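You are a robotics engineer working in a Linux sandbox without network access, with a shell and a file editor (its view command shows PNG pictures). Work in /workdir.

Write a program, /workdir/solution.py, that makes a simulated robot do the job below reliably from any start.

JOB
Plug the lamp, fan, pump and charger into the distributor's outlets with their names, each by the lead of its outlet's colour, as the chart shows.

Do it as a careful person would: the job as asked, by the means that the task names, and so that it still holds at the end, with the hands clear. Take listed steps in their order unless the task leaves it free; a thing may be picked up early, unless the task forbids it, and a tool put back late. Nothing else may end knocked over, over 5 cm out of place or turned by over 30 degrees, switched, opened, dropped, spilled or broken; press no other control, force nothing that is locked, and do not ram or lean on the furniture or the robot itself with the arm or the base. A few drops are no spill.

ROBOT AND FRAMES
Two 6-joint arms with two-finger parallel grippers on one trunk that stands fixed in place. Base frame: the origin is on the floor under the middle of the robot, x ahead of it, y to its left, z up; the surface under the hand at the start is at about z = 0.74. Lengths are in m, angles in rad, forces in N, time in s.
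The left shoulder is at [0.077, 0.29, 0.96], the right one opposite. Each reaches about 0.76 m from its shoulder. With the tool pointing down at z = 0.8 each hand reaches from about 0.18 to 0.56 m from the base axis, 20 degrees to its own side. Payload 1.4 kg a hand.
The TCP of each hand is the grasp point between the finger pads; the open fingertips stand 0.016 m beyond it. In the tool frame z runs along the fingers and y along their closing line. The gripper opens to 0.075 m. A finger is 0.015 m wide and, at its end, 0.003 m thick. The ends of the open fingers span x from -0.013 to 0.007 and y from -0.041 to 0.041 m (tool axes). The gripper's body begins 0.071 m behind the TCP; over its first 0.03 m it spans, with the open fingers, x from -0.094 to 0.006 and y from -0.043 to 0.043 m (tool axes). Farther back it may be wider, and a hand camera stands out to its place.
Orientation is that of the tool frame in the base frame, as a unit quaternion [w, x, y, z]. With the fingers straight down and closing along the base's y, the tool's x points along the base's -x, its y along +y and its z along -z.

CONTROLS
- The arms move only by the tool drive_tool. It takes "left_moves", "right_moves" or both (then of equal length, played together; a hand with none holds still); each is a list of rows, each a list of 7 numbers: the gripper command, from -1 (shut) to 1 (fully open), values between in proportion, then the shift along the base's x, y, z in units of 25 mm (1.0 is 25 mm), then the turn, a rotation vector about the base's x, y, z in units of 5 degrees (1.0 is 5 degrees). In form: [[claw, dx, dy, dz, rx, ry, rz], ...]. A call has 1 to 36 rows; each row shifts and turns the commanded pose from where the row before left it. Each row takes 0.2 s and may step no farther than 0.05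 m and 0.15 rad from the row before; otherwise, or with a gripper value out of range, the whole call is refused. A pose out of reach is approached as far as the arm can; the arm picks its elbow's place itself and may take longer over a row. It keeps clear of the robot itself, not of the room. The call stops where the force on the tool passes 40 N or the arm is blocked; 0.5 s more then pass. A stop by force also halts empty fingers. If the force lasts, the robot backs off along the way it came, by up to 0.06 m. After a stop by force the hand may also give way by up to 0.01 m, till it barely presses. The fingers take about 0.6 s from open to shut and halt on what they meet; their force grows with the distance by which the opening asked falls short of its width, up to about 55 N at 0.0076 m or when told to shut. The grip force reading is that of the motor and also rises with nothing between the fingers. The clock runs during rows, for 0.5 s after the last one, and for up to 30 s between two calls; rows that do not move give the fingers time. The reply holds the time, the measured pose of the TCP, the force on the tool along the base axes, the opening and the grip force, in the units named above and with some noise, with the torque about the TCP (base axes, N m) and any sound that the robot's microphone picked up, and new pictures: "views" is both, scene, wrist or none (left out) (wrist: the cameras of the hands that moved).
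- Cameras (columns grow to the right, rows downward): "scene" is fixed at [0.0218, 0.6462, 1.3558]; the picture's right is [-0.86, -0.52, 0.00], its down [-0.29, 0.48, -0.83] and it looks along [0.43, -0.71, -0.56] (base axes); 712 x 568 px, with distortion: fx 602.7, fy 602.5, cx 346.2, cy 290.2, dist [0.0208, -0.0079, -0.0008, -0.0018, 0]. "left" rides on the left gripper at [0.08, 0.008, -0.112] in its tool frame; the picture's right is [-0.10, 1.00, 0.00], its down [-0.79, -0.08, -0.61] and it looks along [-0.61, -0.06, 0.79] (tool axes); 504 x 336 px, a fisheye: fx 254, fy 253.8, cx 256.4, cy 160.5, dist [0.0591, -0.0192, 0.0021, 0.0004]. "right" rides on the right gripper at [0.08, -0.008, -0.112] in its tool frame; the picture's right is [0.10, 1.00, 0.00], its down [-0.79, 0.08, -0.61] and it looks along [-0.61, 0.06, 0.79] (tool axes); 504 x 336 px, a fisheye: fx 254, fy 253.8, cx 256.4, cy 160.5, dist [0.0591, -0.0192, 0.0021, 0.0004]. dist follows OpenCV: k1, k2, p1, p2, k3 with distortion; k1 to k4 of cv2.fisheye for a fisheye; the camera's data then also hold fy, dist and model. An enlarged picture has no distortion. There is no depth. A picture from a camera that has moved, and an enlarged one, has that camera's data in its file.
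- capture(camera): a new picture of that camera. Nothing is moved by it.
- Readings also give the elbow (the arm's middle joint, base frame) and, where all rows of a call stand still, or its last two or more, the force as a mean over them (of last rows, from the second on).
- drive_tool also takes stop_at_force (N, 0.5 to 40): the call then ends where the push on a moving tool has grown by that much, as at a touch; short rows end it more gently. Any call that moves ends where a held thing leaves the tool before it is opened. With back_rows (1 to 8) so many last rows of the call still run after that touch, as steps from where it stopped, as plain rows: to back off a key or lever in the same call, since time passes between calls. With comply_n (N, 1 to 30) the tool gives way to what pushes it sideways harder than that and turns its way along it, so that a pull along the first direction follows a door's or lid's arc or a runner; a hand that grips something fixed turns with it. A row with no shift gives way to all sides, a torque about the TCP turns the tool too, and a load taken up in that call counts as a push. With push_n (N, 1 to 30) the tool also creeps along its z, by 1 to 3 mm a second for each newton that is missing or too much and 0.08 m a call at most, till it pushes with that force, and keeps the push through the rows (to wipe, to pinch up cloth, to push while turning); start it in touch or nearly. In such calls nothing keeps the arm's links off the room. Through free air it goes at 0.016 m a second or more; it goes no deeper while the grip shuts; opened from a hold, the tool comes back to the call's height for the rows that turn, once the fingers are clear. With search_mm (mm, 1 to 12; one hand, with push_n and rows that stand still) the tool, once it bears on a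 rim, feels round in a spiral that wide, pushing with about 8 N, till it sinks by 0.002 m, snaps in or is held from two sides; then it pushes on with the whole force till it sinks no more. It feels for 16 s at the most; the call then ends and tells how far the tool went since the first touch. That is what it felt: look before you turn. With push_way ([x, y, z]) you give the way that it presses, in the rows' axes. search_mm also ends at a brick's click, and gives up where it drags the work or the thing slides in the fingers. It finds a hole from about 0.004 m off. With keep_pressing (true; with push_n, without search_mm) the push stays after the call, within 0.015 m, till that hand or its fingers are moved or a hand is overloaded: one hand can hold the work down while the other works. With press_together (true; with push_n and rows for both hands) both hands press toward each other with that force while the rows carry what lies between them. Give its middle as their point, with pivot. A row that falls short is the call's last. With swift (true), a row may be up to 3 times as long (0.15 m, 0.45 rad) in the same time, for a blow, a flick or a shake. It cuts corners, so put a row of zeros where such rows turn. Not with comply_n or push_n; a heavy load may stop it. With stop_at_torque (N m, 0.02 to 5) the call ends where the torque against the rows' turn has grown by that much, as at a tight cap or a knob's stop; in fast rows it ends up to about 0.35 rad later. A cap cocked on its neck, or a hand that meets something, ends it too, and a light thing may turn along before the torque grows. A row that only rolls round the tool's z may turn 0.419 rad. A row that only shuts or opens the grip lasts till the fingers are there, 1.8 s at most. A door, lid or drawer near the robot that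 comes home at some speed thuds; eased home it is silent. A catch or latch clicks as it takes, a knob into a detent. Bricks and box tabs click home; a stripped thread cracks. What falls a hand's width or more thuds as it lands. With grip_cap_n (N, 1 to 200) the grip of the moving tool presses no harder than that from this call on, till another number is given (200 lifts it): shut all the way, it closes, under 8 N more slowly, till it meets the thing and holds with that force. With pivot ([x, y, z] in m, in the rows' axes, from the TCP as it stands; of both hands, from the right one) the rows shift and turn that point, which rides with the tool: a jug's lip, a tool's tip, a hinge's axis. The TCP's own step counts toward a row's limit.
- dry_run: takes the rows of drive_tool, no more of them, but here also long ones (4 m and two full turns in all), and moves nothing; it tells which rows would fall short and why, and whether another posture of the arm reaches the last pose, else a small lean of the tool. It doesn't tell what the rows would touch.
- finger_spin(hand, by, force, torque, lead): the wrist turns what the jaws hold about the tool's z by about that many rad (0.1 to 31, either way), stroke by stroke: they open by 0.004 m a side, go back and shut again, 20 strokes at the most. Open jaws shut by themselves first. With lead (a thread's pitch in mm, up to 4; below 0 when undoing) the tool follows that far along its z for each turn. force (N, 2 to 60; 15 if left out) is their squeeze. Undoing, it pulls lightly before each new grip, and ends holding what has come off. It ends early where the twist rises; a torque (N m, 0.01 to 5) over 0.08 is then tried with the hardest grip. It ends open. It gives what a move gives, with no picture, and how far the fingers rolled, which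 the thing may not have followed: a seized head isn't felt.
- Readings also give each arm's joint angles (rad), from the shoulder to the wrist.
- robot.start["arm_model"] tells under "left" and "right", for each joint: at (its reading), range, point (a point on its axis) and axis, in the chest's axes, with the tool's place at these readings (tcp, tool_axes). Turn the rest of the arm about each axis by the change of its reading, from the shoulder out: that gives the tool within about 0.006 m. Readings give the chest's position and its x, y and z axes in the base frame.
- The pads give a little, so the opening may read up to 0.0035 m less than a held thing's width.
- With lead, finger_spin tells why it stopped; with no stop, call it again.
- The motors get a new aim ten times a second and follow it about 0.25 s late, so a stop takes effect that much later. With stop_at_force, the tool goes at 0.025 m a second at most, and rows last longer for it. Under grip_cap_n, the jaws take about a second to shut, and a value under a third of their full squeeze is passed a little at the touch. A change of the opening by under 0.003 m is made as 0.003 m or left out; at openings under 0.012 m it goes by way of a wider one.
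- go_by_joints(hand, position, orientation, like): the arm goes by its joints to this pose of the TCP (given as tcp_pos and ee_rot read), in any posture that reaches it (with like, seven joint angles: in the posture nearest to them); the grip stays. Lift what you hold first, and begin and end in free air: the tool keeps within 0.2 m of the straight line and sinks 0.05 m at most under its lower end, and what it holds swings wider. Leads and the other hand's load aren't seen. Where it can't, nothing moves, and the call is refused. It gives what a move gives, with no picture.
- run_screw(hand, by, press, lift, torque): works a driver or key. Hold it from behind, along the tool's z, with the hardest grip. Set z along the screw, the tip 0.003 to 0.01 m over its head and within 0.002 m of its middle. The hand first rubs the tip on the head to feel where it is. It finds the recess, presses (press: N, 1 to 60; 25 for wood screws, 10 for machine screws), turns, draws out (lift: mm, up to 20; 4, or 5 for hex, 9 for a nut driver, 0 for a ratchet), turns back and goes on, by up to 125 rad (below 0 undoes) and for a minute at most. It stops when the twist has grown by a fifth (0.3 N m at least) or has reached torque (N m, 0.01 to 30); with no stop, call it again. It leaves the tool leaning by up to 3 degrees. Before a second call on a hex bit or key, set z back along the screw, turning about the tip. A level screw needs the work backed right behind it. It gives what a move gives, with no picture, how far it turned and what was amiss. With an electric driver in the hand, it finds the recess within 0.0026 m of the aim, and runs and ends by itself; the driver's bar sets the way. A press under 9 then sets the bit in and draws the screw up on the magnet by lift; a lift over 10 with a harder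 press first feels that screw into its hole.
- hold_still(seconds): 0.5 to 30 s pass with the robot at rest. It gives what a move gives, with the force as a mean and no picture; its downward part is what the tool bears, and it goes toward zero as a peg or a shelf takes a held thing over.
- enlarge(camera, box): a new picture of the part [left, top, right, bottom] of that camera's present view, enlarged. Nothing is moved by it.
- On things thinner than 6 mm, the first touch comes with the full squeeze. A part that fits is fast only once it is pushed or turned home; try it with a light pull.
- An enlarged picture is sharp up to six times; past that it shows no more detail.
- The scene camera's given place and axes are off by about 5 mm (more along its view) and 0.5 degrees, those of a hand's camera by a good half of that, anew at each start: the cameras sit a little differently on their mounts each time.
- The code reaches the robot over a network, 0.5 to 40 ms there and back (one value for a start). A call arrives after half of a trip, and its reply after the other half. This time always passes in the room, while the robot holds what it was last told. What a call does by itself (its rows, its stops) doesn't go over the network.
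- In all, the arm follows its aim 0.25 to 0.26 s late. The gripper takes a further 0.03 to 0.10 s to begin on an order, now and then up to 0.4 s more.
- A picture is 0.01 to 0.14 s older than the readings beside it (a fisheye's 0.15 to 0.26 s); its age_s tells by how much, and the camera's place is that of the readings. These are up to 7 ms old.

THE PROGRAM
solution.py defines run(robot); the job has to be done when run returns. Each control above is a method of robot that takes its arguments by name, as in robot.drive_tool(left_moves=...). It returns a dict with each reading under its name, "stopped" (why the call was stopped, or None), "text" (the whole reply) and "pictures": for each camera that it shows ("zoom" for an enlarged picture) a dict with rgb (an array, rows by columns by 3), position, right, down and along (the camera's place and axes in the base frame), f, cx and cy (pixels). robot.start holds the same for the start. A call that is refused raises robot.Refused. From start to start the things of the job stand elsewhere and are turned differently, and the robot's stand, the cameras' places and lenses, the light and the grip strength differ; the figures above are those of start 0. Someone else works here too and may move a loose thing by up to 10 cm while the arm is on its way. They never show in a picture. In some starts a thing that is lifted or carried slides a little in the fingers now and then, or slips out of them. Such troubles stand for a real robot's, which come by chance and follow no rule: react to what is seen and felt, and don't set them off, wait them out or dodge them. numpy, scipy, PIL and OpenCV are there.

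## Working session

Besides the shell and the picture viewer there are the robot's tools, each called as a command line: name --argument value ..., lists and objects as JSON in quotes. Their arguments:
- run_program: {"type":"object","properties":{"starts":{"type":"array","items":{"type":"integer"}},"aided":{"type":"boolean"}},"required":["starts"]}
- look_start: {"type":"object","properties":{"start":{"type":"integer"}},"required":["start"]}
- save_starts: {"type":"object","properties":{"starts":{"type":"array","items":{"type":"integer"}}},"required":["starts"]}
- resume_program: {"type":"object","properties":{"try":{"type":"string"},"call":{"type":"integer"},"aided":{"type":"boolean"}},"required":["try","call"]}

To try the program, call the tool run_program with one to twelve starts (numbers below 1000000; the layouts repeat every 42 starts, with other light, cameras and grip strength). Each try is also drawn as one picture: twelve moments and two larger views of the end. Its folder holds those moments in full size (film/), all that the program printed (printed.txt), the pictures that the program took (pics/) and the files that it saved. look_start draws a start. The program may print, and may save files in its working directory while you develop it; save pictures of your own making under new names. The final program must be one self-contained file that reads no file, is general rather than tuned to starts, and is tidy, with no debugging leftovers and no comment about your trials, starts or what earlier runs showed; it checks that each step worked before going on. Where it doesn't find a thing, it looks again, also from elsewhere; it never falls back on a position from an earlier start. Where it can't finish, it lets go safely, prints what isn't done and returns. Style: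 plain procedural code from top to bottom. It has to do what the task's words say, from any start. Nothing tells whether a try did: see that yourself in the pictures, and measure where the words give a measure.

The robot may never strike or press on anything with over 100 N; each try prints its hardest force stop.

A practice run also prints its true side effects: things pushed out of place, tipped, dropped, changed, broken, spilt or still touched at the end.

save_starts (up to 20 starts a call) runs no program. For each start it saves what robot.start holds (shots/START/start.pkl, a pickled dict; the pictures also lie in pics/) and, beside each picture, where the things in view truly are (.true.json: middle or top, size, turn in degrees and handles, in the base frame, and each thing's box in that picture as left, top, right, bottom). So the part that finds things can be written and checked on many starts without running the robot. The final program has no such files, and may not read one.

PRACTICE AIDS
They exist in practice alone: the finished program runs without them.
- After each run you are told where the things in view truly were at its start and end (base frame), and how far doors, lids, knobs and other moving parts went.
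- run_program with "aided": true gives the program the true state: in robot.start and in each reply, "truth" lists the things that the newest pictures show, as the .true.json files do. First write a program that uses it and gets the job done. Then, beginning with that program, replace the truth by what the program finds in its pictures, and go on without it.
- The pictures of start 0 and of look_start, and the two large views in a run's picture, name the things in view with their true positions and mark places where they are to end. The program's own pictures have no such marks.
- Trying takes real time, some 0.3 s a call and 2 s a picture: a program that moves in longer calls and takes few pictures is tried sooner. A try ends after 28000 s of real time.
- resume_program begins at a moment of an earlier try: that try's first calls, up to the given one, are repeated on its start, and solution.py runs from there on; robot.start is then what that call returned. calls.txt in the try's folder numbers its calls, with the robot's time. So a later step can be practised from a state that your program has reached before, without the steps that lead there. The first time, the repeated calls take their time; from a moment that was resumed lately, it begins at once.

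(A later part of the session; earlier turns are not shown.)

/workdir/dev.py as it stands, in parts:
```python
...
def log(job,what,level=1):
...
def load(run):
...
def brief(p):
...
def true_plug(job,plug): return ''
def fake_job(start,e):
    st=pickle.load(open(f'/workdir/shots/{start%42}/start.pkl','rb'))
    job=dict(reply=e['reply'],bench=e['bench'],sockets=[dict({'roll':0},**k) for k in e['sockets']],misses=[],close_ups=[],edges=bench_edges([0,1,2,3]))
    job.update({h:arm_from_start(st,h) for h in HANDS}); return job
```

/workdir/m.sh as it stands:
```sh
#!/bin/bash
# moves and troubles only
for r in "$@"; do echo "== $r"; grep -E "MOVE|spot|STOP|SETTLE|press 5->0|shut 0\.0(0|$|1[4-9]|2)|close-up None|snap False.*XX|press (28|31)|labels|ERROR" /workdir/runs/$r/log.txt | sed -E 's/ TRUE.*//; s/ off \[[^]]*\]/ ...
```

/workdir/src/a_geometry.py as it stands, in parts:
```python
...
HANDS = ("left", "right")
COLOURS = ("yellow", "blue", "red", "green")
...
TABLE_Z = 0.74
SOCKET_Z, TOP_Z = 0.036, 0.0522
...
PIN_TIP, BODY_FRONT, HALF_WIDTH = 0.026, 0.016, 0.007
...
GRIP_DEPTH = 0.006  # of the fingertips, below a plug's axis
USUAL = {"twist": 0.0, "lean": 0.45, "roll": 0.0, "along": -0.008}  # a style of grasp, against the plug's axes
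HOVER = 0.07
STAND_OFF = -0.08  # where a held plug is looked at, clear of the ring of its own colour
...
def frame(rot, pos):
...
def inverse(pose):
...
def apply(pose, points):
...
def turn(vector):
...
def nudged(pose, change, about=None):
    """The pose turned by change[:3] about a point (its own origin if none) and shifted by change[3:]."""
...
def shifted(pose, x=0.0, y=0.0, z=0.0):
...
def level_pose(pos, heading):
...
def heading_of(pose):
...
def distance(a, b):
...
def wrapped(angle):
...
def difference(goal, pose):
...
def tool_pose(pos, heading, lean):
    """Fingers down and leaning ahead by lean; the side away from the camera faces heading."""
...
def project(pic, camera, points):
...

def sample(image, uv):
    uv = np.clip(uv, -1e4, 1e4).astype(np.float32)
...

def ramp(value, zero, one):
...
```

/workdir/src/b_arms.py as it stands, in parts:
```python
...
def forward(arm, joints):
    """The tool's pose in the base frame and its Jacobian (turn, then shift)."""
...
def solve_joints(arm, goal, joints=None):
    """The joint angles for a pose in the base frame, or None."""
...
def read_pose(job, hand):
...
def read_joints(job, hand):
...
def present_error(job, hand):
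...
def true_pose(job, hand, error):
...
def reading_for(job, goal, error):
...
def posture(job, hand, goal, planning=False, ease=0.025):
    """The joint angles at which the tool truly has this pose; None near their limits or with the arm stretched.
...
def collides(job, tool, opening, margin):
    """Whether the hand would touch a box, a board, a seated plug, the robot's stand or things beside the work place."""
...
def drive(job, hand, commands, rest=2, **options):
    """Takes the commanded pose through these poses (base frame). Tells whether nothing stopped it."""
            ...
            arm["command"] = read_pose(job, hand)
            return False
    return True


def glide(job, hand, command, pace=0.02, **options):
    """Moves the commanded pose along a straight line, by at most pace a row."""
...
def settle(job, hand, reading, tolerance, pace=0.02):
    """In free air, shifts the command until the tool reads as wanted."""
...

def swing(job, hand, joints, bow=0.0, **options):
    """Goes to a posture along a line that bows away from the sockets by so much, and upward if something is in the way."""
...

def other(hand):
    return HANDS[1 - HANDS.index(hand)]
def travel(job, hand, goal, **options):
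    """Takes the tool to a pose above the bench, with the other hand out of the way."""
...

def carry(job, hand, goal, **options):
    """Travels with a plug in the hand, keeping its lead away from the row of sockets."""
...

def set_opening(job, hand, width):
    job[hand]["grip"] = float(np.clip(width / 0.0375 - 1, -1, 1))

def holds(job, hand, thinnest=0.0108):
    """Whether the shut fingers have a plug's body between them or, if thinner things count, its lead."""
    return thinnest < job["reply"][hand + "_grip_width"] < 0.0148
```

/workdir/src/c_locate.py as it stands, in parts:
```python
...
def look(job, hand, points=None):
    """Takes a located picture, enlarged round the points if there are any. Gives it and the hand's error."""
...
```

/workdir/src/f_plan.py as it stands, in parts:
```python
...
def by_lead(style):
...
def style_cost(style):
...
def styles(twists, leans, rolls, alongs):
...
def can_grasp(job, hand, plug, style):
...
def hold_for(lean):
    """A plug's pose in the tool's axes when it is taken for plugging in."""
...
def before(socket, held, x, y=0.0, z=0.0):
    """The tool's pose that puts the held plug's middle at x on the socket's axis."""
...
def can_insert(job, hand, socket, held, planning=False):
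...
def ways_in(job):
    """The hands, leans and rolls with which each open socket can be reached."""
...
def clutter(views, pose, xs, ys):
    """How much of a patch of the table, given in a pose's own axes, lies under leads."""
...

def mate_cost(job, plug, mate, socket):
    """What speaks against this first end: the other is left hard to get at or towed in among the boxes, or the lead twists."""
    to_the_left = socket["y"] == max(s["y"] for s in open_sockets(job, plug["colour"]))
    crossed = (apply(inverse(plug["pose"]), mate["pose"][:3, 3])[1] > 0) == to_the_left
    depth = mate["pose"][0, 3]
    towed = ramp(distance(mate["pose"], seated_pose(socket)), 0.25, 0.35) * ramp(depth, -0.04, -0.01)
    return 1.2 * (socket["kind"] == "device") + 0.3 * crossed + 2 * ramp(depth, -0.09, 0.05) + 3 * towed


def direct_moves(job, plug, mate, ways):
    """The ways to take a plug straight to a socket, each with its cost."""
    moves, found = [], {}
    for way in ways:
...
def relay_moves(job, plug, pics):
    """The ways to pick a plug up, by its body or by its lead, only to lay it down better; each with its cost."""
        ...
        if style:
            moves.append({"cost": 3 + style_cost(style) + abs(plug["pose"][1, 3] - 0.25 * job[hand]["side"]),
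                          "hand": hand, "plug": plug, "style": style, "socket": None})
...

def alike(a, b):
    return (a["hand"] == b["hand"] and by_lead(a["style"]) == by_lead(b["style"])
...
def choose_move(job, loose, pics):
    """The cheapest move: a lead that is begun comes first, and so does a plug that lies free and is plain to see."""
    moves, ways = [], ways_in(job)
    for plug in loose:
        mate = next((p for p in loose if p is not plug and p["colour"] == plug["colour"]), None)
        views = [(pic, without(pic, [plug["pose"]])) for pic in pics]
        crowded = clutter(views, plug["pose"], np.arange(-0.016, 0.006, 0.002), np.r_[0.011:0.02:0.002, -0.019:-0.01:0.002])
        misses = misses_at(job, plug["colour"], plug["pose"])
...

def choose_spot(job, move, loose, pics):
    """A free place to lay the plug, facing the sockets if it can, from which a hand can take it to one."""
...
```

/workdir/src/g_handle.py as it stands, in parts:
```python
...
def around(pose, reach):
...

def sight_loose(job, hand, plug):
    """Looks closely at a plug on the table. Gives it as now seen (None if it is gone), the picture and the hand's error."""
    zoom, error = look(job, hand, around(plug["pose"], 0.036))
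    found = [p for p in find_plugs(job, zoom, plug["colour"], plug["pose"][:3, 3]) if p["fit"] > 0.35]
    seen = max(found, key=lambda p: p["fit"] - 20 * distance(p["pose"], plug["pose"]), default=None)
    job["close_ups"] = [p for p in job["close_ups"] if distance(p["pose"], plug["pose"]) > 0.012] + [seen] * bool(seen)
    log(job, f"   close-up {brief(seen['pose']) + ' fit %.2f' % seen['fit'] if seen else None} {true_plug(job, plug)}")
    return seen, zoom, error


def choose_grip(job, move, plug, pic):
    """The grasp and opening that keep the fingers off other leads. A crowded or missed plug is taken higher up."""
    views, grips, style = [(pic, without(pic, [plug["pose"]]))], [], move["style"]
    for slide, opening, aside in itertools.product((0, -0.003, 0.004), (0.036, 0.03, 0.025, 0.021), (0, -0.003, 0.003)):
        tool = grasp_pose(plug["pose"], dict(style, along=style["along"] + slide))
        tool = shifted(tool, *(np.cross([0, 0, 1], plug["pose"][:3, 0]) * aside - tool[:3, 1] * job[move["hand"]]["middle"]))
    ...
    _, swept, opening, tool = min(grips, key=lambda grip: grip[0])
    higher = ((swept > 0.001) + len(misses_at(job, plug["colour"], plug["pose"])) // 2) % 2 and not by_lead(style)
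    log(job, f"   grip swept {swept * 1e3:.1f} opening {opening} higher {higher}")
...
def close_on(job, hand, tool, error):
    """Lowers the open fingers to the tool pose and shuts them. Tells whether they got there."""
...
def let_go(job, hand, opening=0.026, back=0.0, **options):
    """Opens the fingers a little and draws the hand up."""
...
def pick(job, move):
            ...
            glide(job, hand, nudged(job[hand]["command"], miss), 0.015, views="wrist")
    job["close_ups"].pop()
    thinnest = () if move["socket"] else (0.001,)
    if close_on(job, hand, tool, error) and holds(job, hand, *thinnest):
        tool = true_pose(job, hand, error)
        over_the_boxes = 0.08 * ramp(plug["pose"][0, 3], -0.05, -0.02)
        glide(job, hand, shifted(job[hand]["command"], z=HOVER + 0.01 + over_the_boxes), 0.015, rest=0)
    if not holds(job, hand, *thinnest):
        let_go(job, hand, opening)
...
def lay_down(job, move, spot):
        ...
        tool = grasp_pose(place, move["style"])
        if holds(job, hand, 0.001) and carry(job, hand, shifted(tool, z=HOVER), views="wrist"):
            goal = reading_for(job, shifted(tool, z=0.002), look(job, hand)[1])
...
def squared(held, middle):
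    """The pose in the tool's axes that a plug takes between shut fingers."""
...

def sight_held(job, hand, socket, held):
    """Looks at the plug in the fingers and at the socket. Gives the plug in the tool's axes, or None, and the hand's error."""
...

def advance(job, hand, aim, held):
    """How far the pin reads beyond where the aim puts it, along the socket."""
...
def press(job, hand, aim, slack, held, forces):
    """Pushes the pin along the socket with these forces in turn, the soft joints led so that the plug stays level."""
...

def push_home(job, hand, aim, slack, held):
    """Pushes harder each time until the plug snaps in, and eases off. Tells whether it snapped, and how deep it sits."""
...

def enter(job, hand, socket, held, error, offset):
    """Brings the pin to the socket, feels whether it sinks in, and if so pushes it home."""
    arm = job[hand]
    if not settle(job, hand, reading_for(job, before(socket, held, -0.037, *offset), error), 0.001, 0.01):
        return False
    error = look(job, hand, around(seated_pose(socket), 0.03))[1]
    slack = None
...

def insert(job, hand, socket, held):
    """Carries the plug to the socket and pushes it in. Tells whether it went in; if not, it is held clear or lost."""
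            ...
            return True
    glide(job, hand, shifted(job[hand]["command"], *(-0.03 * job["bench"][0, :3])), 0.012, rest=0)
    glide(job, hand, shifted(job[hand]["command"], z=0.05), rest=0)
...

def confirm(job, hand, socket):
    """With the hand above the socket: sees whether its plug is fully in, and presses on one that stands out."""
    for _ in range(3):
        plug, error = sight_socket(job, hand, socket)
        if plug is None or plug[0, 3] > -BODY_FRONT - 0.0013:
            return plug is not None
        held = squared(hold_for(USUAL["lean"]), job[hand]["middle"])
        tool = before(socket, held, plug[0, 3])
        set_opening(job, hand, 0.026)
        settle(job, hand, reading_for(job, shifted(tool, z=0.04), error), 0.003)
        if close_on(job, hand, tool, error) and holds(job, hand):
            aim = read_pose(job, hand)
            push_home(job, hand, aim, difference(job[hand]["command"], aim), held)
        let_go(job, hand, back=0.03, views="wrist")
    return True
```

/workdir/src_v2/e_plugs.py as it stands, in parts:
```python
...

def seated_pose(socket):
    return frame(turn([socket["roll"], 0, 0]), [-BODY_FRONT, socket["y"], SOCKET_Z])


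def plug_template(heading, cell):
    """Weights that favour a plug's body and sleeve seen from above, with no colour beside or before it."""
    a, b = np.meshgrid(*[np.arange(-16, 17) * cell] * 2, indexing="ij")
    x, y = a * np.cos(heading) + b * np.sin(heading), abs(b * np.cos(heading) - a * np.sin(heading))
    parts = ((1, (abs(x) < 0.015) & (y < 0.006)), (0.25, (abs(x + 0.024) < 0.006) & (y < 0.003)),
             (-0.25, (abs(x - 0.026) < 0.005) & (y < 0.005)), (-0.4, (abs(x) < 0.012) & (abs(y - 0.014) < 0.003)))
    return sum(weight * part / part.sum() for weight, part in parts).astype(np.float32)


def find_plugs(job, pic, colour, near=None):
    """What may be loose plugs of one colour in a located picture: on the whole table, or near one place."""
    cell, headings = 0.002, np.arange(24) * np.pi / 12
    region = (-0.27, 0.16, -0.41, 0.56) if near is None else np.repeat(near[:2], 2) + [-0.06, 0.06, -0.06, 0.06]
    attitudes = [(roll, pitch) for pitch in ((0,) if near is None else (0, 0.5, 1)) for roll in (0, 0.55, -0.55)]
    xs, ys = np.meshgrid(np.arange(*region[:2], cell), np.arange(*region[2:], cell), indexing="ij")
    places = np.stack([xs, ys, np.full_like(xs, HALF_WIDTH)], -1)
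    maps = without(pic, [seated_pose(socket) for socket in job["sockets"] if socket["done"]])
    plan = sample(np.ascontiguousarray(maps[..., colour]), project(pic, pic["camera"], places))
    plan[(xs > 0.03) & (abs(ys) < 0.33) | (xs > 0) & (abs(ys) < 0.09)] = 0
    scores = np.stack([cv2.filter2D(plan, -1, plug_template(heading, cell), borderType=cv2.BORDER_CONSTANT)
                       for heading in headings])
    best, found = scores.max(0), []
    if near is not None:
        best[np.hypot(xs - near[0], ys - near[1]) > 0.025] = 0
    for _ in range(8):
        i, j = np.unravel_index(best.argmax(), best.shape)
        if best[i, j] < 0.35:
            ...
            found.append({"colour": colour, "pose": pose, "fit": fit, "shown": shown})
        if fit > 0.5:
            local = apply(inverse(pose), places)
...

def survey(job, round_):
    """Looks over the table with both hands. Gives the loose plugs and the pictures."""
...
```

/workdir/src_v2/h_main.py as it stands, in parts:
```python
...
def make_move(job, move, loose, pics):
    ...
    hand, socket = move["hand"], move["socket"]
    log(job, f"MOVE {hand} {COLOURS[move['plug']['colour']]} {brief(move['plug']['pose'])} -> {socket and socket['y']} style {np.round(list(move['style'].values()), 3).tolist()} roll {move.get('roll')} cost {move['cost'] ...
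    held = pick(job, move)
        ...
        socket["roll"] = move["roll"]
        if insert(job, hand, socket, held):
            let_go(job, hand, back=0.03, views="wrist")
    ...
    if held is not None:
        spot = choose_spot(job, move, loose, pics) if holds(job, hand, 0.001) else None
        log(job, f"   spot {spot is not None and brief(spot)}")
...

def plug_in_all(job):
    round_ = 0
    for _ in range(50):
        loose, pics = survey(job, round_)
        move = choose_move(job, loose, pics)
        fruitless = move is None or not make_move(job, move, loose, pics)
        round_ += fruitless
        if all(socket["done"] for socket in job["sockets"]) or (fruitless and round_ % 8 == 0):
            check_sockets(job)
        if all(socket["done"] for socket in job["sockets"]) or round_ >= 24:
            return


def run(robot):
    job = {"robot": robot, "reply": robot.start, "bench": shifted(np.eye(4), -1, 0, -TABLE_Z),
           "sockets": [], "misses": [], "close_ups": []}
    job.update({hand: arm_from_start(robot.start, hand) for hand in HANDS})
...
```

View /workdir/v/a.png

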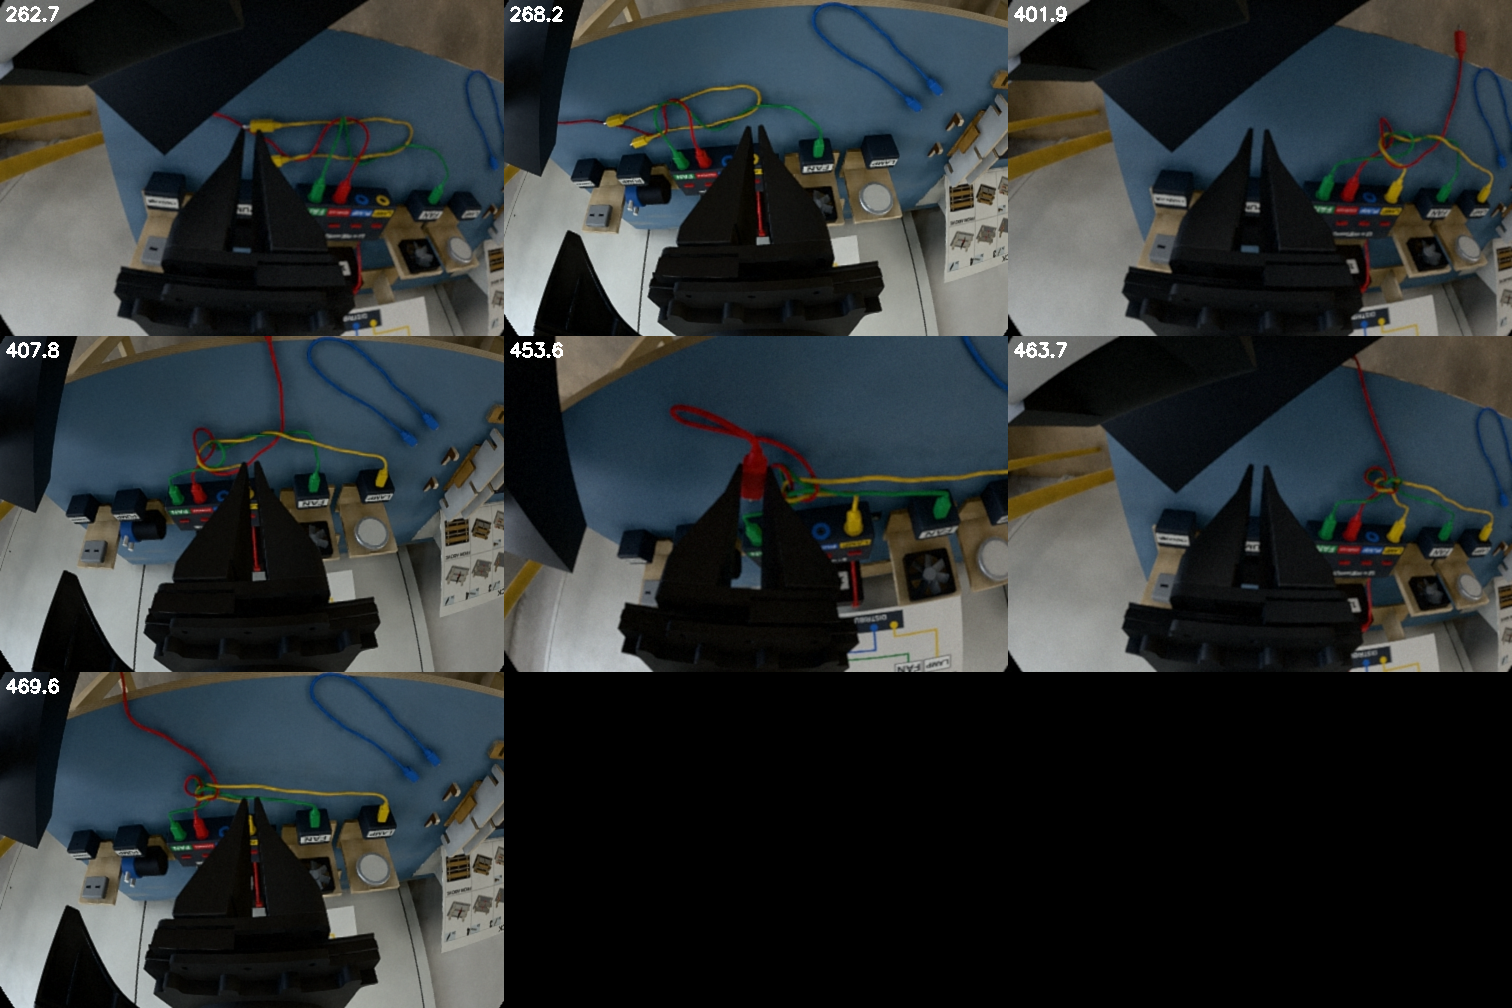

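```bash
cd /workdir && python3 - <<'E'
def sub(f,a,b):
    s=open(f).read(); assert s.count(a)==1,(f,a,s.count(a)); open(f,'w').write(s.replace(a,b))
def between(f,a,b,new):
    s=open(f).read(); i=s.index(a); j=s.index(b,i) if b else len(s); open(f,'w').write(s[:i]+new+s[j:])

# ---- arms
between('src/b_arms.py','def swing(','def other(','''def swing(job, hand, joints, bow=0.0, lift=0.0, **options):
    """Goes to a posture along a line that bows away from the sockets and upward; higher if something is in the way."""
    arm = job[hand]
    start = read_joints(job, hand)
    first, last = forward(arm, start)[0], forward(arm, joints)[0]
    if np.linalg.norm(difference(arm["command"], first) * [0.2, 0.2, 0.2, 1, 1, 1]) > 0.02:
        log(job, f"   RESYNC {hand} {np.round(difference(arm['command'], first), 3)}")
        arm["command"] = first
    count = int(max((distance(last, first) + bow + 2 * lift) / 0.035, np.abs(joints - start).max() / 0.13)) + 2
    for height in (lift, lift + 0.03, lift + 0.06):
        path = []
        for share in np.arange(1, count + 1) / count:
            arch = abs(np.sin(np.pi * share))
            place = (first + share * (last - first))[:3, 3] - bow * arch * job["bench"][0, :3] + [0, 0, height * arch ** 0.5]
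            path.append(frame(forward(arm, start + share * (joints - start))[0][:3, :3], place))
        if not any(collides(job, job["bench"] @ pose, 0.03, 0.012) for pose in path[1:-2]):
            break
    arm["parked"] = False
    return drive(job, hand, path, **options) and (distance(read_pose(job, hand), last) < 0.025 or catch_up(job, hand, last))


def catch_up(job, hand, reading):
    """After a way that the arm could not quite follow, goes straight for its end."""
    log(job, f"   CATCH UP {hand} {np.round(difference(reading, read_pose(job, hand)), 3)} {[l[:150] for l in job['reply']['text'].splitlines() if 'reach' in l]}")
    miss = difference(reading, read_pose(job, hand))
    return glide(job, hand, nudged(job[hand]["command"], miss)) and distance(read_pose(job, hand), reading) < 0.025


def park(job, hand):
    """Draws the hand back to its own side, high above the table."""
    arm = job[hand]
    if not arm["parked"]:
        pose = tool_pose([0.195, 0.405 * arm["side"], TABLE_Z + 0.24], 0.6 * arm["side"], 0.1)
        arm["parked"] = swing(job, hand, solve_joints(arm, pose), rest=0)


''')
between('src/b_arms.py','def carry(','def set_opening(','''def seated_pose(socket):
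    return frame(turn([socket["roll"], 0, 0]), [-BODY_FRONT, socket["y"], SOCKET_Z])


def anchor_of(job, colour):
    """The seated plug of a lead that is begun, or None."""
    return next((seated_pose(s) for s in job["sockets"] if s["colour"] == colour and s["done"]), None)


def wraps(start, goal, anchor):
    """Whether a plug that goes from start to goal sweeps its pin across the way to its seated mate."""
    bearings = [np.arctan2(*(apply(anchor, [-0.045, 0, 0]) - pose[:3, 3])[1::-1]) for pose in (start, goal)]
    first = wrapped(bearings[0] - heading_of(start))
    return first * (first + wrapped(bearings[1] - bearings[0]) - wrapped(heading_of(goal) - heading_of(start))) < 0


def carry(job, move, place, tool, **options):
    """Takes the held plug to a place: clear of the row of sockets, or high up where its cord could catch or wind round it."""
    plug, anchor = move["plug"], anchor_of(job, move["plug"]["colour"])
    start = plug["pose"]
    if plug["cord"] or (anchor is not None and wraps(start, place, anchor)):
        log(job, "   HIGH carry")
        return travel(job, move["hand"], tool, lift=0.12, **options)
    bow = np.clip((start[0, 3] + place[0, 3]) / 2 + 0.15, 0, 0.1) * ramp(abs(start[1, 3] - place[1, 3]), 0.05, 0.25)
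    return travel(job, move["hand"], tool, bow=bow, **options)


''')
sub('src/b_arms.py','''def holds(job, hand, thinnest=0.0108):
    """Whether the shut fingers have a plug's body between them or, if thinner things count, its lead."""
    return thinnest < job["reply"][hand + "_grip_width"] < 0.0148
''','''def holds(job, hand, cord=False):
    """Whether the shut fingers have a plug's body between them or, if that counts too, a cord."""
    return (0.0004 if cord else 0.0108) < job["reply"][hand + "_grip_width"] < 0.0148
''')

# ---- plugs
sub('src/e_plugs.py','''def seated_pose(socket):
    return frame(turn([socket["roll"], 0, 0]), [-BODY_FRONT, socket["y"], SOCKET_Z])


''','''def fit_held(pic, colour, expected):
    """Fits a plug that is in the fingers. One view hardly tells how far off it is, so that stays as expected."""
    spread = [0.015, 0.07, 0.012, 0.002, 0.002, 0.002]
    pose, share = fit_plug(pic, colour, expected, spread, held=True)
    if share < 0.68:
        ray, side = sight_line(pic, expected), expected[:3, 1]
        seeds = [nudged(expected, np.r_[pitch * side, aside * side + up * np.cross(ray, side)])
                 for pitch, aside, up in itertools.product((-0.3, -0.15, 0, 0.15, 0.3), (-0.003, 0, 0.003), (-0.005, 0, 0.005))]
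        best = max((fit_plug(pic, colour, seed, spread, held=True) for seed in seeds), key=lambda fit: fit[1])[0]
        refit = fit_plug(pic, colour, shifted(best, *(ray * (ray @ (expected - best)[:3, 3]))), spread, held=True)
        if refit[1] > share + 0.1:
            return refit
    return pose, share


''')
sub('src/a_geometry.py','''def sample(image, uv):''','''def sight_line(pic, pose):
    return (pose - pic["camera"])[:3, 3] / distance(pose, pic["camera"])


def sample(image, uv):''')
between('src/e_plugs.py','def plug_template(','    for _ in range(8):','''def plug_parts(x, y):
    """A plug's body and sleeve seen from above, with no colour beside or before it; each part with its weight."""
    return ((1, (abs(x) < 0.015) & (y < 0.006)), (0.25, (abs(x + 0.024) < 0.006) & (y < 0.003)),
            (-0.25, (abs(x - 0.026) < 0.005) & (y < 0.005)), (-0.4, (abs(x) < 0.012) & (abs(y - 0.014) < 0.003)))


def cord_parts(x, y):
    return (1, (abs(x) < 0.012) & (y < 0.0015)), (-1, (abs(x) < 0.012) & (abs(y - 0.008) < 0.003))


def scan(job, pic, colour, parts, near):
    """Matches a shape against the table's plan, all over or near a pose. Gives the places, their scores and headings."""
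    cell, headings = 0.002, np.arange(24) * np.pi / 12
    region = (-0.27, 0.16, -0.41, 0.56) if near is None else np.repeat(near[:2, 3], 2) + [-0.06, 0.06, -0.06, 0.06]
    xs, ys = np.meshgrid(np.arange(*region[:2], cell), np.arange(*region[2:], cell), indexing="ij")
    places = np.stack([xs, ys, np.full_like(xs, HALF_WIDTH if parts is plug_parts else 0.003)], -1)
    maps = without(pic, [seated_pose(socket) for socket in job["sockets"] if socket["done"]])
    plan = sample(np.ascontiguousarray(maps[..., colour]), project(pic, pic["camera"], places))
    plan[(xs > 0.03) & (abs(ys) < 0.33) | (xs > 0) & (abs(ys) < 0.09)] = 0
    a, b = np.meshgrid(*[np.arange(-16, 17) * cell] * 2, indexing="ij")
    scores = []
    for cos, sin in zip(np.cos(headings), np.sin(headings)):
        template = sum(weight * part / part.sum() for weight, part in parts(a * cos + b * sin, abs(b * cos - a * sin)))
        scores.append(cv2.filter2D(plan, -1, template.astype(np.float32), borderType=cv2.BORDER_CONSTANT))
    best = np.max(scores, 0)
    if near is not None:
        best[np.hypot(xs - near[0, 3], ys - near[1, 3]) > 0.025] = 0
    return places, best, headings[np.argmax(scores, 0)]


def find_cord(job, pic, colour, near=None):
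    """Straight stretches of a lead's cord in a located picture, each given both ways round as if it were a plug."""
    places, best, headings = scan(job, pic, colour, cord_parts, near)
    found = []
    while best.max() > 0.5:
        at = np.unravel_index(best.argmax(), best.shape)
        found += [{"colour": colour, "pose": level_pose([*places[at][:2], GRIP_DEPTH], headings[at] + flip),
                   "fit": float(best[at]), "cord": True} for flip in (0, np.pi)]
        best[np.linalg.norm(places - places[at], axis=2) < 0.012] = 0
    return found


def find_plugs(job, pic, colour, near=None):
    """What may be loose plugs of one colour in a located picture: on the whole table, or near one pose."""
    attitudes = [(roll, pitch) for pitch in ((0,) if near is None else (0, 0.5, 1)) for roll in (0, 0.55, -0.55)]
    places, best, headings = scan(job, pic, colour, plug_parts, near)
    found = []
''')
between('src/e_plugs.py','        i, j = np.unravel_index(best.argmax(), best.shape)','        if fit > 0.5:','''        at = np.unravel_index(best.argmax(), best.shape)
        if best[at] < 0.35:
            break
        pose, fit = fit_loose(pic, colour, places[at], headings[at], attitudes)
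        shown = colour_share(pic, colour, pose)
        log(job, f"      {COLOURS[colour]} score {best[at]:.2f} at {brief(pose)} fit {fit:.2f} fill {shown:.2f}", 2)
        best[np.linalg.norm(places - places[at], axis=2) < 0.012] = 0
        if fit > 0.2 and shown > 0.4:
            found.append({"colour": colour, "pose": pose, "fit": fit, "shown": shown, "cord": False})
''')
between('src/e_plugs.py','def survey(job',None,'''def lost_colours(job, loose):
    """The leads that are begun, but whose other plug is not plainly seen or has been missed again and again."""
    return [colour for colour in range(4) if len(open_sockets(job, colour)) == 1 and not any(
        plug["colour"] == colour and plug["fit"] > 0.45 and len(misses_at(job, colour, plug["pose"])) < 4 for plug in loose)]


def survey(job):
    """Looks over the table with both hands, and from other places too if a plug is lost. Gives the plugs and the pictures."""
    pics = []
    for extra in range(3):
        for hand in sorted(HANDS, key=lambda h: job[h]["parked"]):
            set_opening(job, hand, 0.005)
            poses = [pose for pose in survey_poses(hand, job["setbacks"] + extra) if posture(job, hand, pose, True) is not None]
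            if poses and travel(job, hand, poses[0], views="wrist"):
                pics.append(look(job, hand)[0])
        loose = loose_plugs(job, pics)
        log(job, "survey " + " ".join(f"{COLOURS[p['colour']][0]}({p['pose'][0, 3]:.3f},{p['pose'][1, 3]:.3f},{np.degrees(heading_of(p['pose'])):.0f},{p['fit']:.2f},{p['shown']:.2f})" for p in loose))
        if not lost_colours(job, loose):
            break
    return loose, pics


''')

# ---- plan
between('src/f_plan.py','def mate_cost(','def direct_moves(','''def mate_cost(job, plug, mate, socket):
    """What speaks against this first end: the lead gets a twist, or the other end is left among the boxes.

    A lead stays untwisted if its two plugs keep their sides and the one with the longer way goes first.
    """
    side = 1 if socket["y"] == max(s["y"] for s in open_sockets(job, plug["colour"])) else -1
    crossed = side * apply(inverse(plug["pose"]), mate["pose"][:3, 3])[1] > 0
    passing = ramp(side * mate["pose"][1, 0], 0.2, 0.7)
    return crossed + 1.5 * passing + 60 * max(mate["pose"][0, 3] + 0.03, 0) + 0.7 * ramp(mate["pose"][0, 3], -0.09, -0.03)


''')
sub('src/f_plan.py','''"cost": 3 + style_cost(style) + abs(''','''"cost": 2.2 + 0.5 * style_cost(style) + abs(''')
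sub('src/f_plan.py','''def alike(a, b):''','''def haul_moves(job, colour, pics):
    """The way to take a lead by its cord, as far as can be from its seated end, so as to draw a lost plug out."""
    anchor, views = anchor_of(job, colour), [(pic, np.delete(pic["maps"][..., :4], colour, 2)) for pic in pics]

    def cost(stretch):
        crowded = clutter(views, stretch["pose"], np.arange(-0.01, 0.011, 0.002), np.arange(-0.014, 0.015, 0.002))
        return 3 * crowded + len(misses_at(job, colour, stretch["pose"])) - 10 * distance(stretch["pose"], anchor)

    for stretch in sorted((stretch for pic in pics for stretch in find_cord(job, pic, colour)), key=cost):
        for hand, style in itertools.product(HANDS, styles([0], (0.45, 0.15), [0], [0])):
            if distance(stretch["pose"], anchor) > 0.12 and can_grasp(job, hand, stretch["pose"], style):
                return [{"cost": cost(stretch), "hand": hand, "plug": stretch, "style": style, "socket": None}]
    return []


def alike(a, b):''')
sub('src/f_plan.py','''    moves, ways = [], ways_in(job)
    for plug in loose:''','''    moves, ways = [], ways_in(job)
    for colour in lost_colours(job, loose):
        hauls = sum(miss["plug"]["cord"] and miss["plug"]["colour"] == colour for miss in job["misses"])
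        moves += [dict(move, cost=1.5 * hauls - 0.5) for move in haul_moves(job, colour, pics)]
    for plug in loose:''')
between('src/f_plan.py','def choose_spot(',None,'''def spot_cost(job, plug, spot):
    """For a plug: near its socket and turned so that its cord lies easy. For a cord: far from where it lay."""
    anchor, moved = anchor_of(job, plug["colour"]), distance(spot, plug["pose"])
    if plug["cord"]:
        return np.inf if distance(spot, anchor) > distance(plug["pose"], anchor) else 8 * abs(moved - 0.2)
    if anchor is not None and not 0.1 < distance(spot, anchor) < 0.3:
        return np.inf
    easy = 0 if anchor is None else 0.8 * np.sign(spot[1, 3] - anchor[1, 3])
    return (3 * min(abs(spot[1, 3] - socket["y"]) for socket in open_sockets(job, plug["colour"])) + 0.5 * moved
            + 0.4 * abs(heading_of(spot) - easy) + len(misses_at(job, plug["colour"], spot)))


def choose_spot(job, move, loose, pics):
    """A free place to lay down what is held, from which a hand can take the plug to a socket."""
    plug, hand = move["plug"], move["hand"]
    ways = [way for way in ways_in(job) if way["socket"]["colour"] == plug["colour"] and way["lean"] == USUAL["lean"]]
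    takers = {way["hand"] for way in ways if abs(way["roll"]) == min(abs(w["roll"]) for w in ways)}
    views = [(pic, without(pic, [plug["pose"]])) for pic in pics]
    headings = np.arange(-4, 5) * 0.4 + heading_of(plug["pose"]) * plug["cord"]
    spots = []
    for x, y, heading in itertools.product((-0.08, -0.11, -0.14), np.arange(-0.33, 0.34, 0.03), headings):
        spot = level_pose([x, y, HALF_WIDTH], heading)
        cost = spot_cost(job, plug, spot) + 3 * abs(x + 0.11)
        if cost < np.inf and all(distance(spot, other_plug["pose"]) > 0.055 for other_plug in loose if other_plug is not plug):
            spots.append((cost + 6 * clutter(views, spot, np.arange(-0.03, 0.031, 0.005), np.arange(-0.028, 0.03, 0.004)), spot))
    fallback = None
    for _, spot in sorted(spots, key=lambda item: item[0]):
        if can_grasp(job, hand, spot, move["style"]):
            nearby = [nudged(spot, np.array([0, 0, 0.25, 0, 0.02, 0]) * side) for side in (-1, 1)]
            if plug["cord"] or any(all(can_grasp(job, taker, pose, USUAL) for pose in nearby) for taker in takers):
                return spot
            if fallback is None or abs(spot[1, 3]) + abs(heading_of(spot)) < abs(fallback[1, 3]) + abs(heading_of(fallback)):
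                fallback = spot
    return fallback


''')

# ---- handle
between('src/g_handle.py','def sight_loose(','def choose_grip(','''def sight_loose(job, hand, plug):
    """Looks closely at a plug or cord on the table. Gives it as now seen (None if it is gone), the picture and the hand's error."""
    pose = plug["pose"]
    zoom, error = look(job, hand, around(pose, 0.036))
    found = [p for p in (find_cord if plug["cord"] else find_plugs)(job, zoom, plug["colour"], pose) if p["fit"] > 0.35]
    seen = max(found, key=lambda p: p["fit"] - 20 * distance(p["pose"], pose) + p["cord"] * p["pose"][:3, 0] @ pose[:3, 0],
               default=None)
    job["close_ups"] = [p for p in job["close_ups"] if distance(p["pose"], pose) > 0.012]
    if seen and not seen["cord"]:
        job["close_ups"].append(seen)
    log(job, f"   close-up {brief(seen['pose']) + ' fit %.2f' % seen['fit'] if seen else None} {true_plug(job, plug)}")
    return seen, zoom, error


''')
sub('src/g_handle.py','% 2 and not by_lead(style)','% 2 and not (plug["cord"] or by_lead(style))')
sub('src/g_handle.py','''    job["close_ups"].pop()
    thinnest = () if move["socket"] else (0.001,)
    if close_on(job, hand, tool, error) and holds(job, hand, *thinnest):
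        tool = true_pose(job, hand, error)
        over_the_boxes = 0.08 * ramp(plug["pose"][0, 3], -0.05, -0.02)
''','''    job["close_ups"] = [p for p in job["close_ups"] if p is not plug]
    if close_on(job, hand, tool, error) and holds(job, hand, cord=not move["socket"]):
        tool = true_pose(job, hand, error)
        over_the_boxes = 0.07 * ramp(plug["pose"][0, 3], -0.05, -0.02)
''')
sub('src/g_handle.py','if not holds(job, hand, *thinnest):','if not holds(job, hand, cord=not move["socket"]):')
sub('src/g_handle.py','''if holds(job, hand, 0.001) and carry(job, hand, shifted(tool, z=HOVER), views="wrist"):''','''if holds(job, hand, cord=True) and carry(job, move, place, shifted(tool, z=HOVER), views="wrist"):''')
between('src/g_handle.py','def sight_held(','def advance(','''def sight_held(job, hand, socket, held, too_far):
    """Looks at the plug in the fingers, whose pin was last felt to be so much less far ahead than it looked.

    Gives the plug's pose in the tool's axes (None if it is not there) and the hand's error.
    """
    plug = true_pose(job, hand, present_error(job, hand)) @ held
    zoom, error = look(job, hand, np.r_[around(plug, 0.028), [[0.02, socket["y"], TOP_Z]]])
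    tool = true_pose(job, hand, error)
    expected = tool @ squared(held, job[hand]["middle"])
    ray = sight_line(zoom, expected)
    pose, share = fit_held(zoom, socket["colour"], shifted(expected, *(-too_far * ray / ray[0])))
    log(job, f"   held {brief(pose)} share {share:.2f} change {np.round(difference(inverse(expected) @ pose, np.eye(4)) * [57, 57, 57, 1e3, 1e3, 1e3], 1)} {true_plug(job, dict(colour=socket['colour'], pose=pose))}")
    if share < 0.4 or colour_share(zoom, socket["colour"], pose) < 0.4:
        return None, error
    held = inverse(tool) @ pose
    job[hand]["middle"] = held[1, 3]
    return held, error


''')
between('src/g_handle.py','def push_home(','def enter(','''def push_home(job, hand, aim, slack, held, peaks):
    """Pushes harder each time until the plug snaps in, and eases off. Tells whether it snapped, and how deep it sits."""
    for peak in peaks:
        press(job, hand, aim, slack, held, [*np.linspace(12, peak, 4), peak, *np.linspace(peak - 5, 4, 4)])
        snapped, stopped = "snap" in job["reply"]["text"], job["reply"]["stopped"]
        if stopped and advance(job, hand, aim, held) < -0.005:
            return False, -np.inf
        if stopped:
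            press(job, hand, aim, slack, held, [4, 8, 10, 6])
        if snapped or not holds(job, hand):
            break
    return snapped, press(job, hand, aim, slack, held, [2, 0])


''')
sub('src/g_handle.py','''    """Brings the pin to the socket, feels whether it sinks in, and if so pushes it home."""''','''    """Brings the pin to the socket, feels whether it sinks in, and if so pushes it home.

    Tells whether it is in and, if it met the socket's rim, how much later than expected.
    """''')
sub('src/g_handle.py','''0.001, 0.01):
        return False
''','''0.001, 0.01):
        return False, 0
''')
sub('src/g_handle.py','''        return False
    snapped, depth = push_home(job, hand, aim, slack, held)
    return snapped or depth - touch > 0.006
''','''        return False, np.clip(touch - 0.0015, -0.006, 0.008)
    snapped, depth = push_home(job, hand, aim, slack, held, (24, 28, 31))
    return snapped or depth - touch > 0.006, 0
''')
between('src/g_handle.py','def insert(','    glide(job, hand, shifted(job[hand]["command"], *(-0.03','''def insert(job, move, held):
    """Carries the plug to the socket and pushes it in. Tells whether it went in; if not, it is held clear or lost."""
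    hand, socket = move["hand"], move["socket"]
    held = squared(held, job[hand]["middle"])
    above = before(socket, held, STAND_OFF, z=0.05)
    if not carry(job, move, above @ held, above, rest=0):
        return False
    error, too_far = present_error(job, hand), 0
    for offset in ((0, 0), (0, 0), (0, 0.0025), (0, -0.0025), (0.002, 0.001), (-0.002, 0.001)):
        settle(job, hand, reading_for(job, before(socket, held, STAND_OFF), error), 0.01, 0.012)
        if not holds(job, hand):
            return False
        held, error = sight_held(job, hand, socket, held, too_far)
        if held is None or not can_insert(job, hand, socket, held):
            log(job, f"   CANNOT insert {held is None}")
            break
        went_in, too_far = enter(job, hand, socket, held, error, offset)
        if went_in:
            return True
''')
between('src/g_handle.py','def confirm(',None,'''def confirm(job, hand, socket):
    """With the hand above the socket: sees whether its plug is in, and presses once more on one that stands out."""
    plug, error = sight_socket(job, hand, socket)
    if plug is None or plug[0, 3] > -BODY_FRONT - 0.0013:
        return plug is not None
    log(job, "   REPRESS")
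    held = squared(hold_for(USUAL["lean"]), job[hand]["middle"])
    tool = before(socket, held, plug[0, 3])
    set_opening(job, hand, 0.026)
    settle(job, hand, reading_for(job, shifted(tool, z=0.04), error), 0.003)
    if close_on(job, hand, tool, error) and holds(job, hand):
        aim = read_pose(job, hand)
        push_home(job, hand, aim, difference(job[hand]["command"], aim), held, [24])
    let_go(job, hand, back=0.03, views="wrist")
    plug = sight_socket(job, hand, socket)[0]
    return plug is not None and plug[0, 3] > -BODY_FRONT - 0.004


''')
sub('src/h_main.py','if insert(job, hand, socket, held):','if insert(job, move, held):')
sub('src/h_main.py','if holds(job, hand, 0.001) else None','if holds(job, hand, cord=True) else None')
sub('src/h_main.py',"""{COLOURS[move['plug']['colour']]} {brief""","""{COLOURS[move['plug']['colour']]}{'-CORD' * move['plug']['cord']} {brief""")
between('src/h_main.py','def plug_in_all(','def run(','''def plug_in_all(job):
    for _ in range(45):
        loose, pics = survey(job)
        move = choose_move(job, loose, pics)
        fruitless = move is None or not make_move(job, move, loose, pics)
        job["setbacks"] += fruitless
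        if all(socket["done"] for socket in job["sockets"]) or (fruitless and job["setbacks"] % 8 == 0):
            check_sockets(job)
        if all(socket["done"] for socket in job["sockets"]) or job["setbacks"] >= 24:
            return


''')
sub('src/h_main.py','"close_ups": []}','"close_ups": [], "setbacks": 0}')
sub('dev.py','close_ups=[],','close_ups=[],setbacks=0,')
E
sed -i 's/SETTLE|/SETTLE|RESYNC|CATCH|HIGH|CANNOT|REPRESS|/' m.sh; ./build.sh; cat > t26.py <<'E'
import dev,sys
from dev import *
LAY=pickle.load(open('layouts.pkl','rb'))
L=load('015_start1'); socks=L[20]['sockets']
for s in range(int(sys.argv[1]),42,2):
    b,plugs=LAY[s]; st=pickle.load(open(f'shots/{s}/start.pkl','rb'))
    job=fake_job(s,dict(reply=st,bench=b,sockets=[dict(k,done=False,failures=[],roll=0) for k in socks]))
    ways=ways_in(job); out=[]
    for c in range(4):
        Q=sorted([dict(colour=c,pose=P,cord=False) for n,P in plugs if n==COLOURS[c]],key=lambda q:-q['pose'][0,3]); M=[]
        for i,q in enumerate(Q):
            d=direct_moves(job,q,Q[1-i] if len(Q)>1 else None,ways)
            M+=[dict(m,i=i) for m in d or relay_moves(job,q,[])]
        m=min(M,key=lambda m:m['cost'],default=None)
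        if not m: out.append(f'{COLOURS[c][0]}:NONE'); continue
        far=m['socket'] and m['socket']['y']==(0.29,-0.17,-0.02,-0.06)[c]
        out.append(f"{COLOURS[c][0]}:{m['hand'][0]}{'io'[m['i']]}{'REL' if not m['socket'] else 'far' if far else 'NEAR'}{m['cost']:.1f}")
    print(s,' '.join(out),flush=True)
E
python3 t26.py 0 > v/0.txt & python3 t26.py 1 > v/1.txt; wait; sort -n v/0.txt v/1.txt
```

```text
1515 solution.py
0 y:roNEAR2.1 b:rifar0.6 r:lifar0.1 g:lofar3.0
1 y:roNEAR2.4 b:lifar1.0 r:rifar0.1 g:lifar2.1
2 y:lofar2.4 b:rifar0.8 r:rifar0.1 g:liREL3.3
3 y:roNEAR1.7 b:rifar0.2 r:rifar0.1 g:loREL3.9
4 y:lifar1.0 b:lifar1.6 r:rifar0.1 g:lofar3.2
5 y:riREL3.5 b:rifar0.0 r:rifar1.1 g:liREL2.8
6 y:lofar1.8 b:rifar1.0 r:rifar0.1 g:rofar3.3
7 y:lifar0.2 b:lifar1.5 r:rifar0.1 g:lifar0.8
8 y:roNEAR2.3 b:lifar1.0 r:rifar0.1 g:liREL3.4
9 y:riNEAR3.3 b:lifar1.0 r:rifar0.1 g:lifar0.2
10 y:roNEAR3.3 b:lifar1.0 r:lifar0.1 g:loREL2.7
11 y:rifar1.5 b:rifar0.0 r:rifar0.1 g:rifar0.7
12 y:lifar1.9 b:rifar0.6 r:rifar0.7 g:lofar2.6
13 y:riREL3.4 b:rifar0.0 r:rifar0.1 g:rifar1.0
14 y:lofar2.6 b:rifar0.0 r:lifar0.3 g:lifar0.4
15 y:roNEAR2.5 b:lifar1.4 r:rifar0.1 g:rifar0.1
16 y:roNEAR2.2 b:lifar1.7 r:rifar0.1 g:lifar1.0
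17 y:roNEAR4.7 b:rifar0.0 r:lifar0.1 g:lifar0.6
18 y:lifar1.9 b:lifar1.0 r:rifar0.3 g:lifar0.2
19 y:roNEAR3.0 b:rifar0.0 r:rifar0.2 g:lifar0.2
20 y:roNEAR2.7 b:rifar0.0 r:rifar0.1 g:lifar0.9
21 y:lofar2.5 b:rifar1.4 r:rifar1.6 g:loNEAR8.2
22 y:rifar0.7 b:rifar1.9 r:rifar0.1 g:rifar1.8
23 y:riREL3.4 b:rifar0.2 r:rifar0.1 g:lifar1.0
24 y:riREL3.4 b:rifar1.0 r:rifar0.1 g:lifar1.3
25 y:roNEAR3.5 b:lifar1.4 r:rifar0.9 g:lifar0.6
26 y:lifar0.2 b:lifar1.0 r:rifar0.1 g:rifar1.4
27 y:roNEAR4.8 b:lifar1.2 r:rifar0.5 g:lifar0.2
28 y:roNEAR1.8 b:lifar1.0 r:rifar0.1 g:lofar3.5
29 y:roNEAR1.8 b:rifar0.0 r:rifar0.1 g:lifar0.8
30 y:riREL2.7 b:lifar1.3 r:rifar0.1 g:lifar0.8
31 y:roNEAR2.0 b:lifar1.0 r:rifar0.1 g:lifar0.2
32 y:lifar1.7 b:rifar0.0 r:rifar0.1 g:lifar0.6
33 y:roNEAR3.2 b:rifar0.6 r:rifar0.5 g:lofar3.5
34 y:lifar1.2 b:rifar0.8 r:rofar2.6 g:lifar0.9
35 y:lofar2.6 b:rifar1.0 r:rifar0.1 g:lifar1.4
36 y:lofar2.1 b:rifar0.0 r:rifar0.1 g:lifar0.3
37 y:lofar2.4 b:rifar0.2 r:rifar0.7 g:lifar1.4
38 y:lifar1.4 b:lifar1.0 r:rifar1.1 g:lifar0.2
39 y:roNEAR2.1 b:rifar0.0 r:lifar1.1 g:lifar1.4
40 y:lifar1.0 b:lifar1.0 r:rifar0.3 g:lifar0.9
41 y:roNEAR3.4 b:lifar1.0 r:rifar0.1 g:lifar0.2
```

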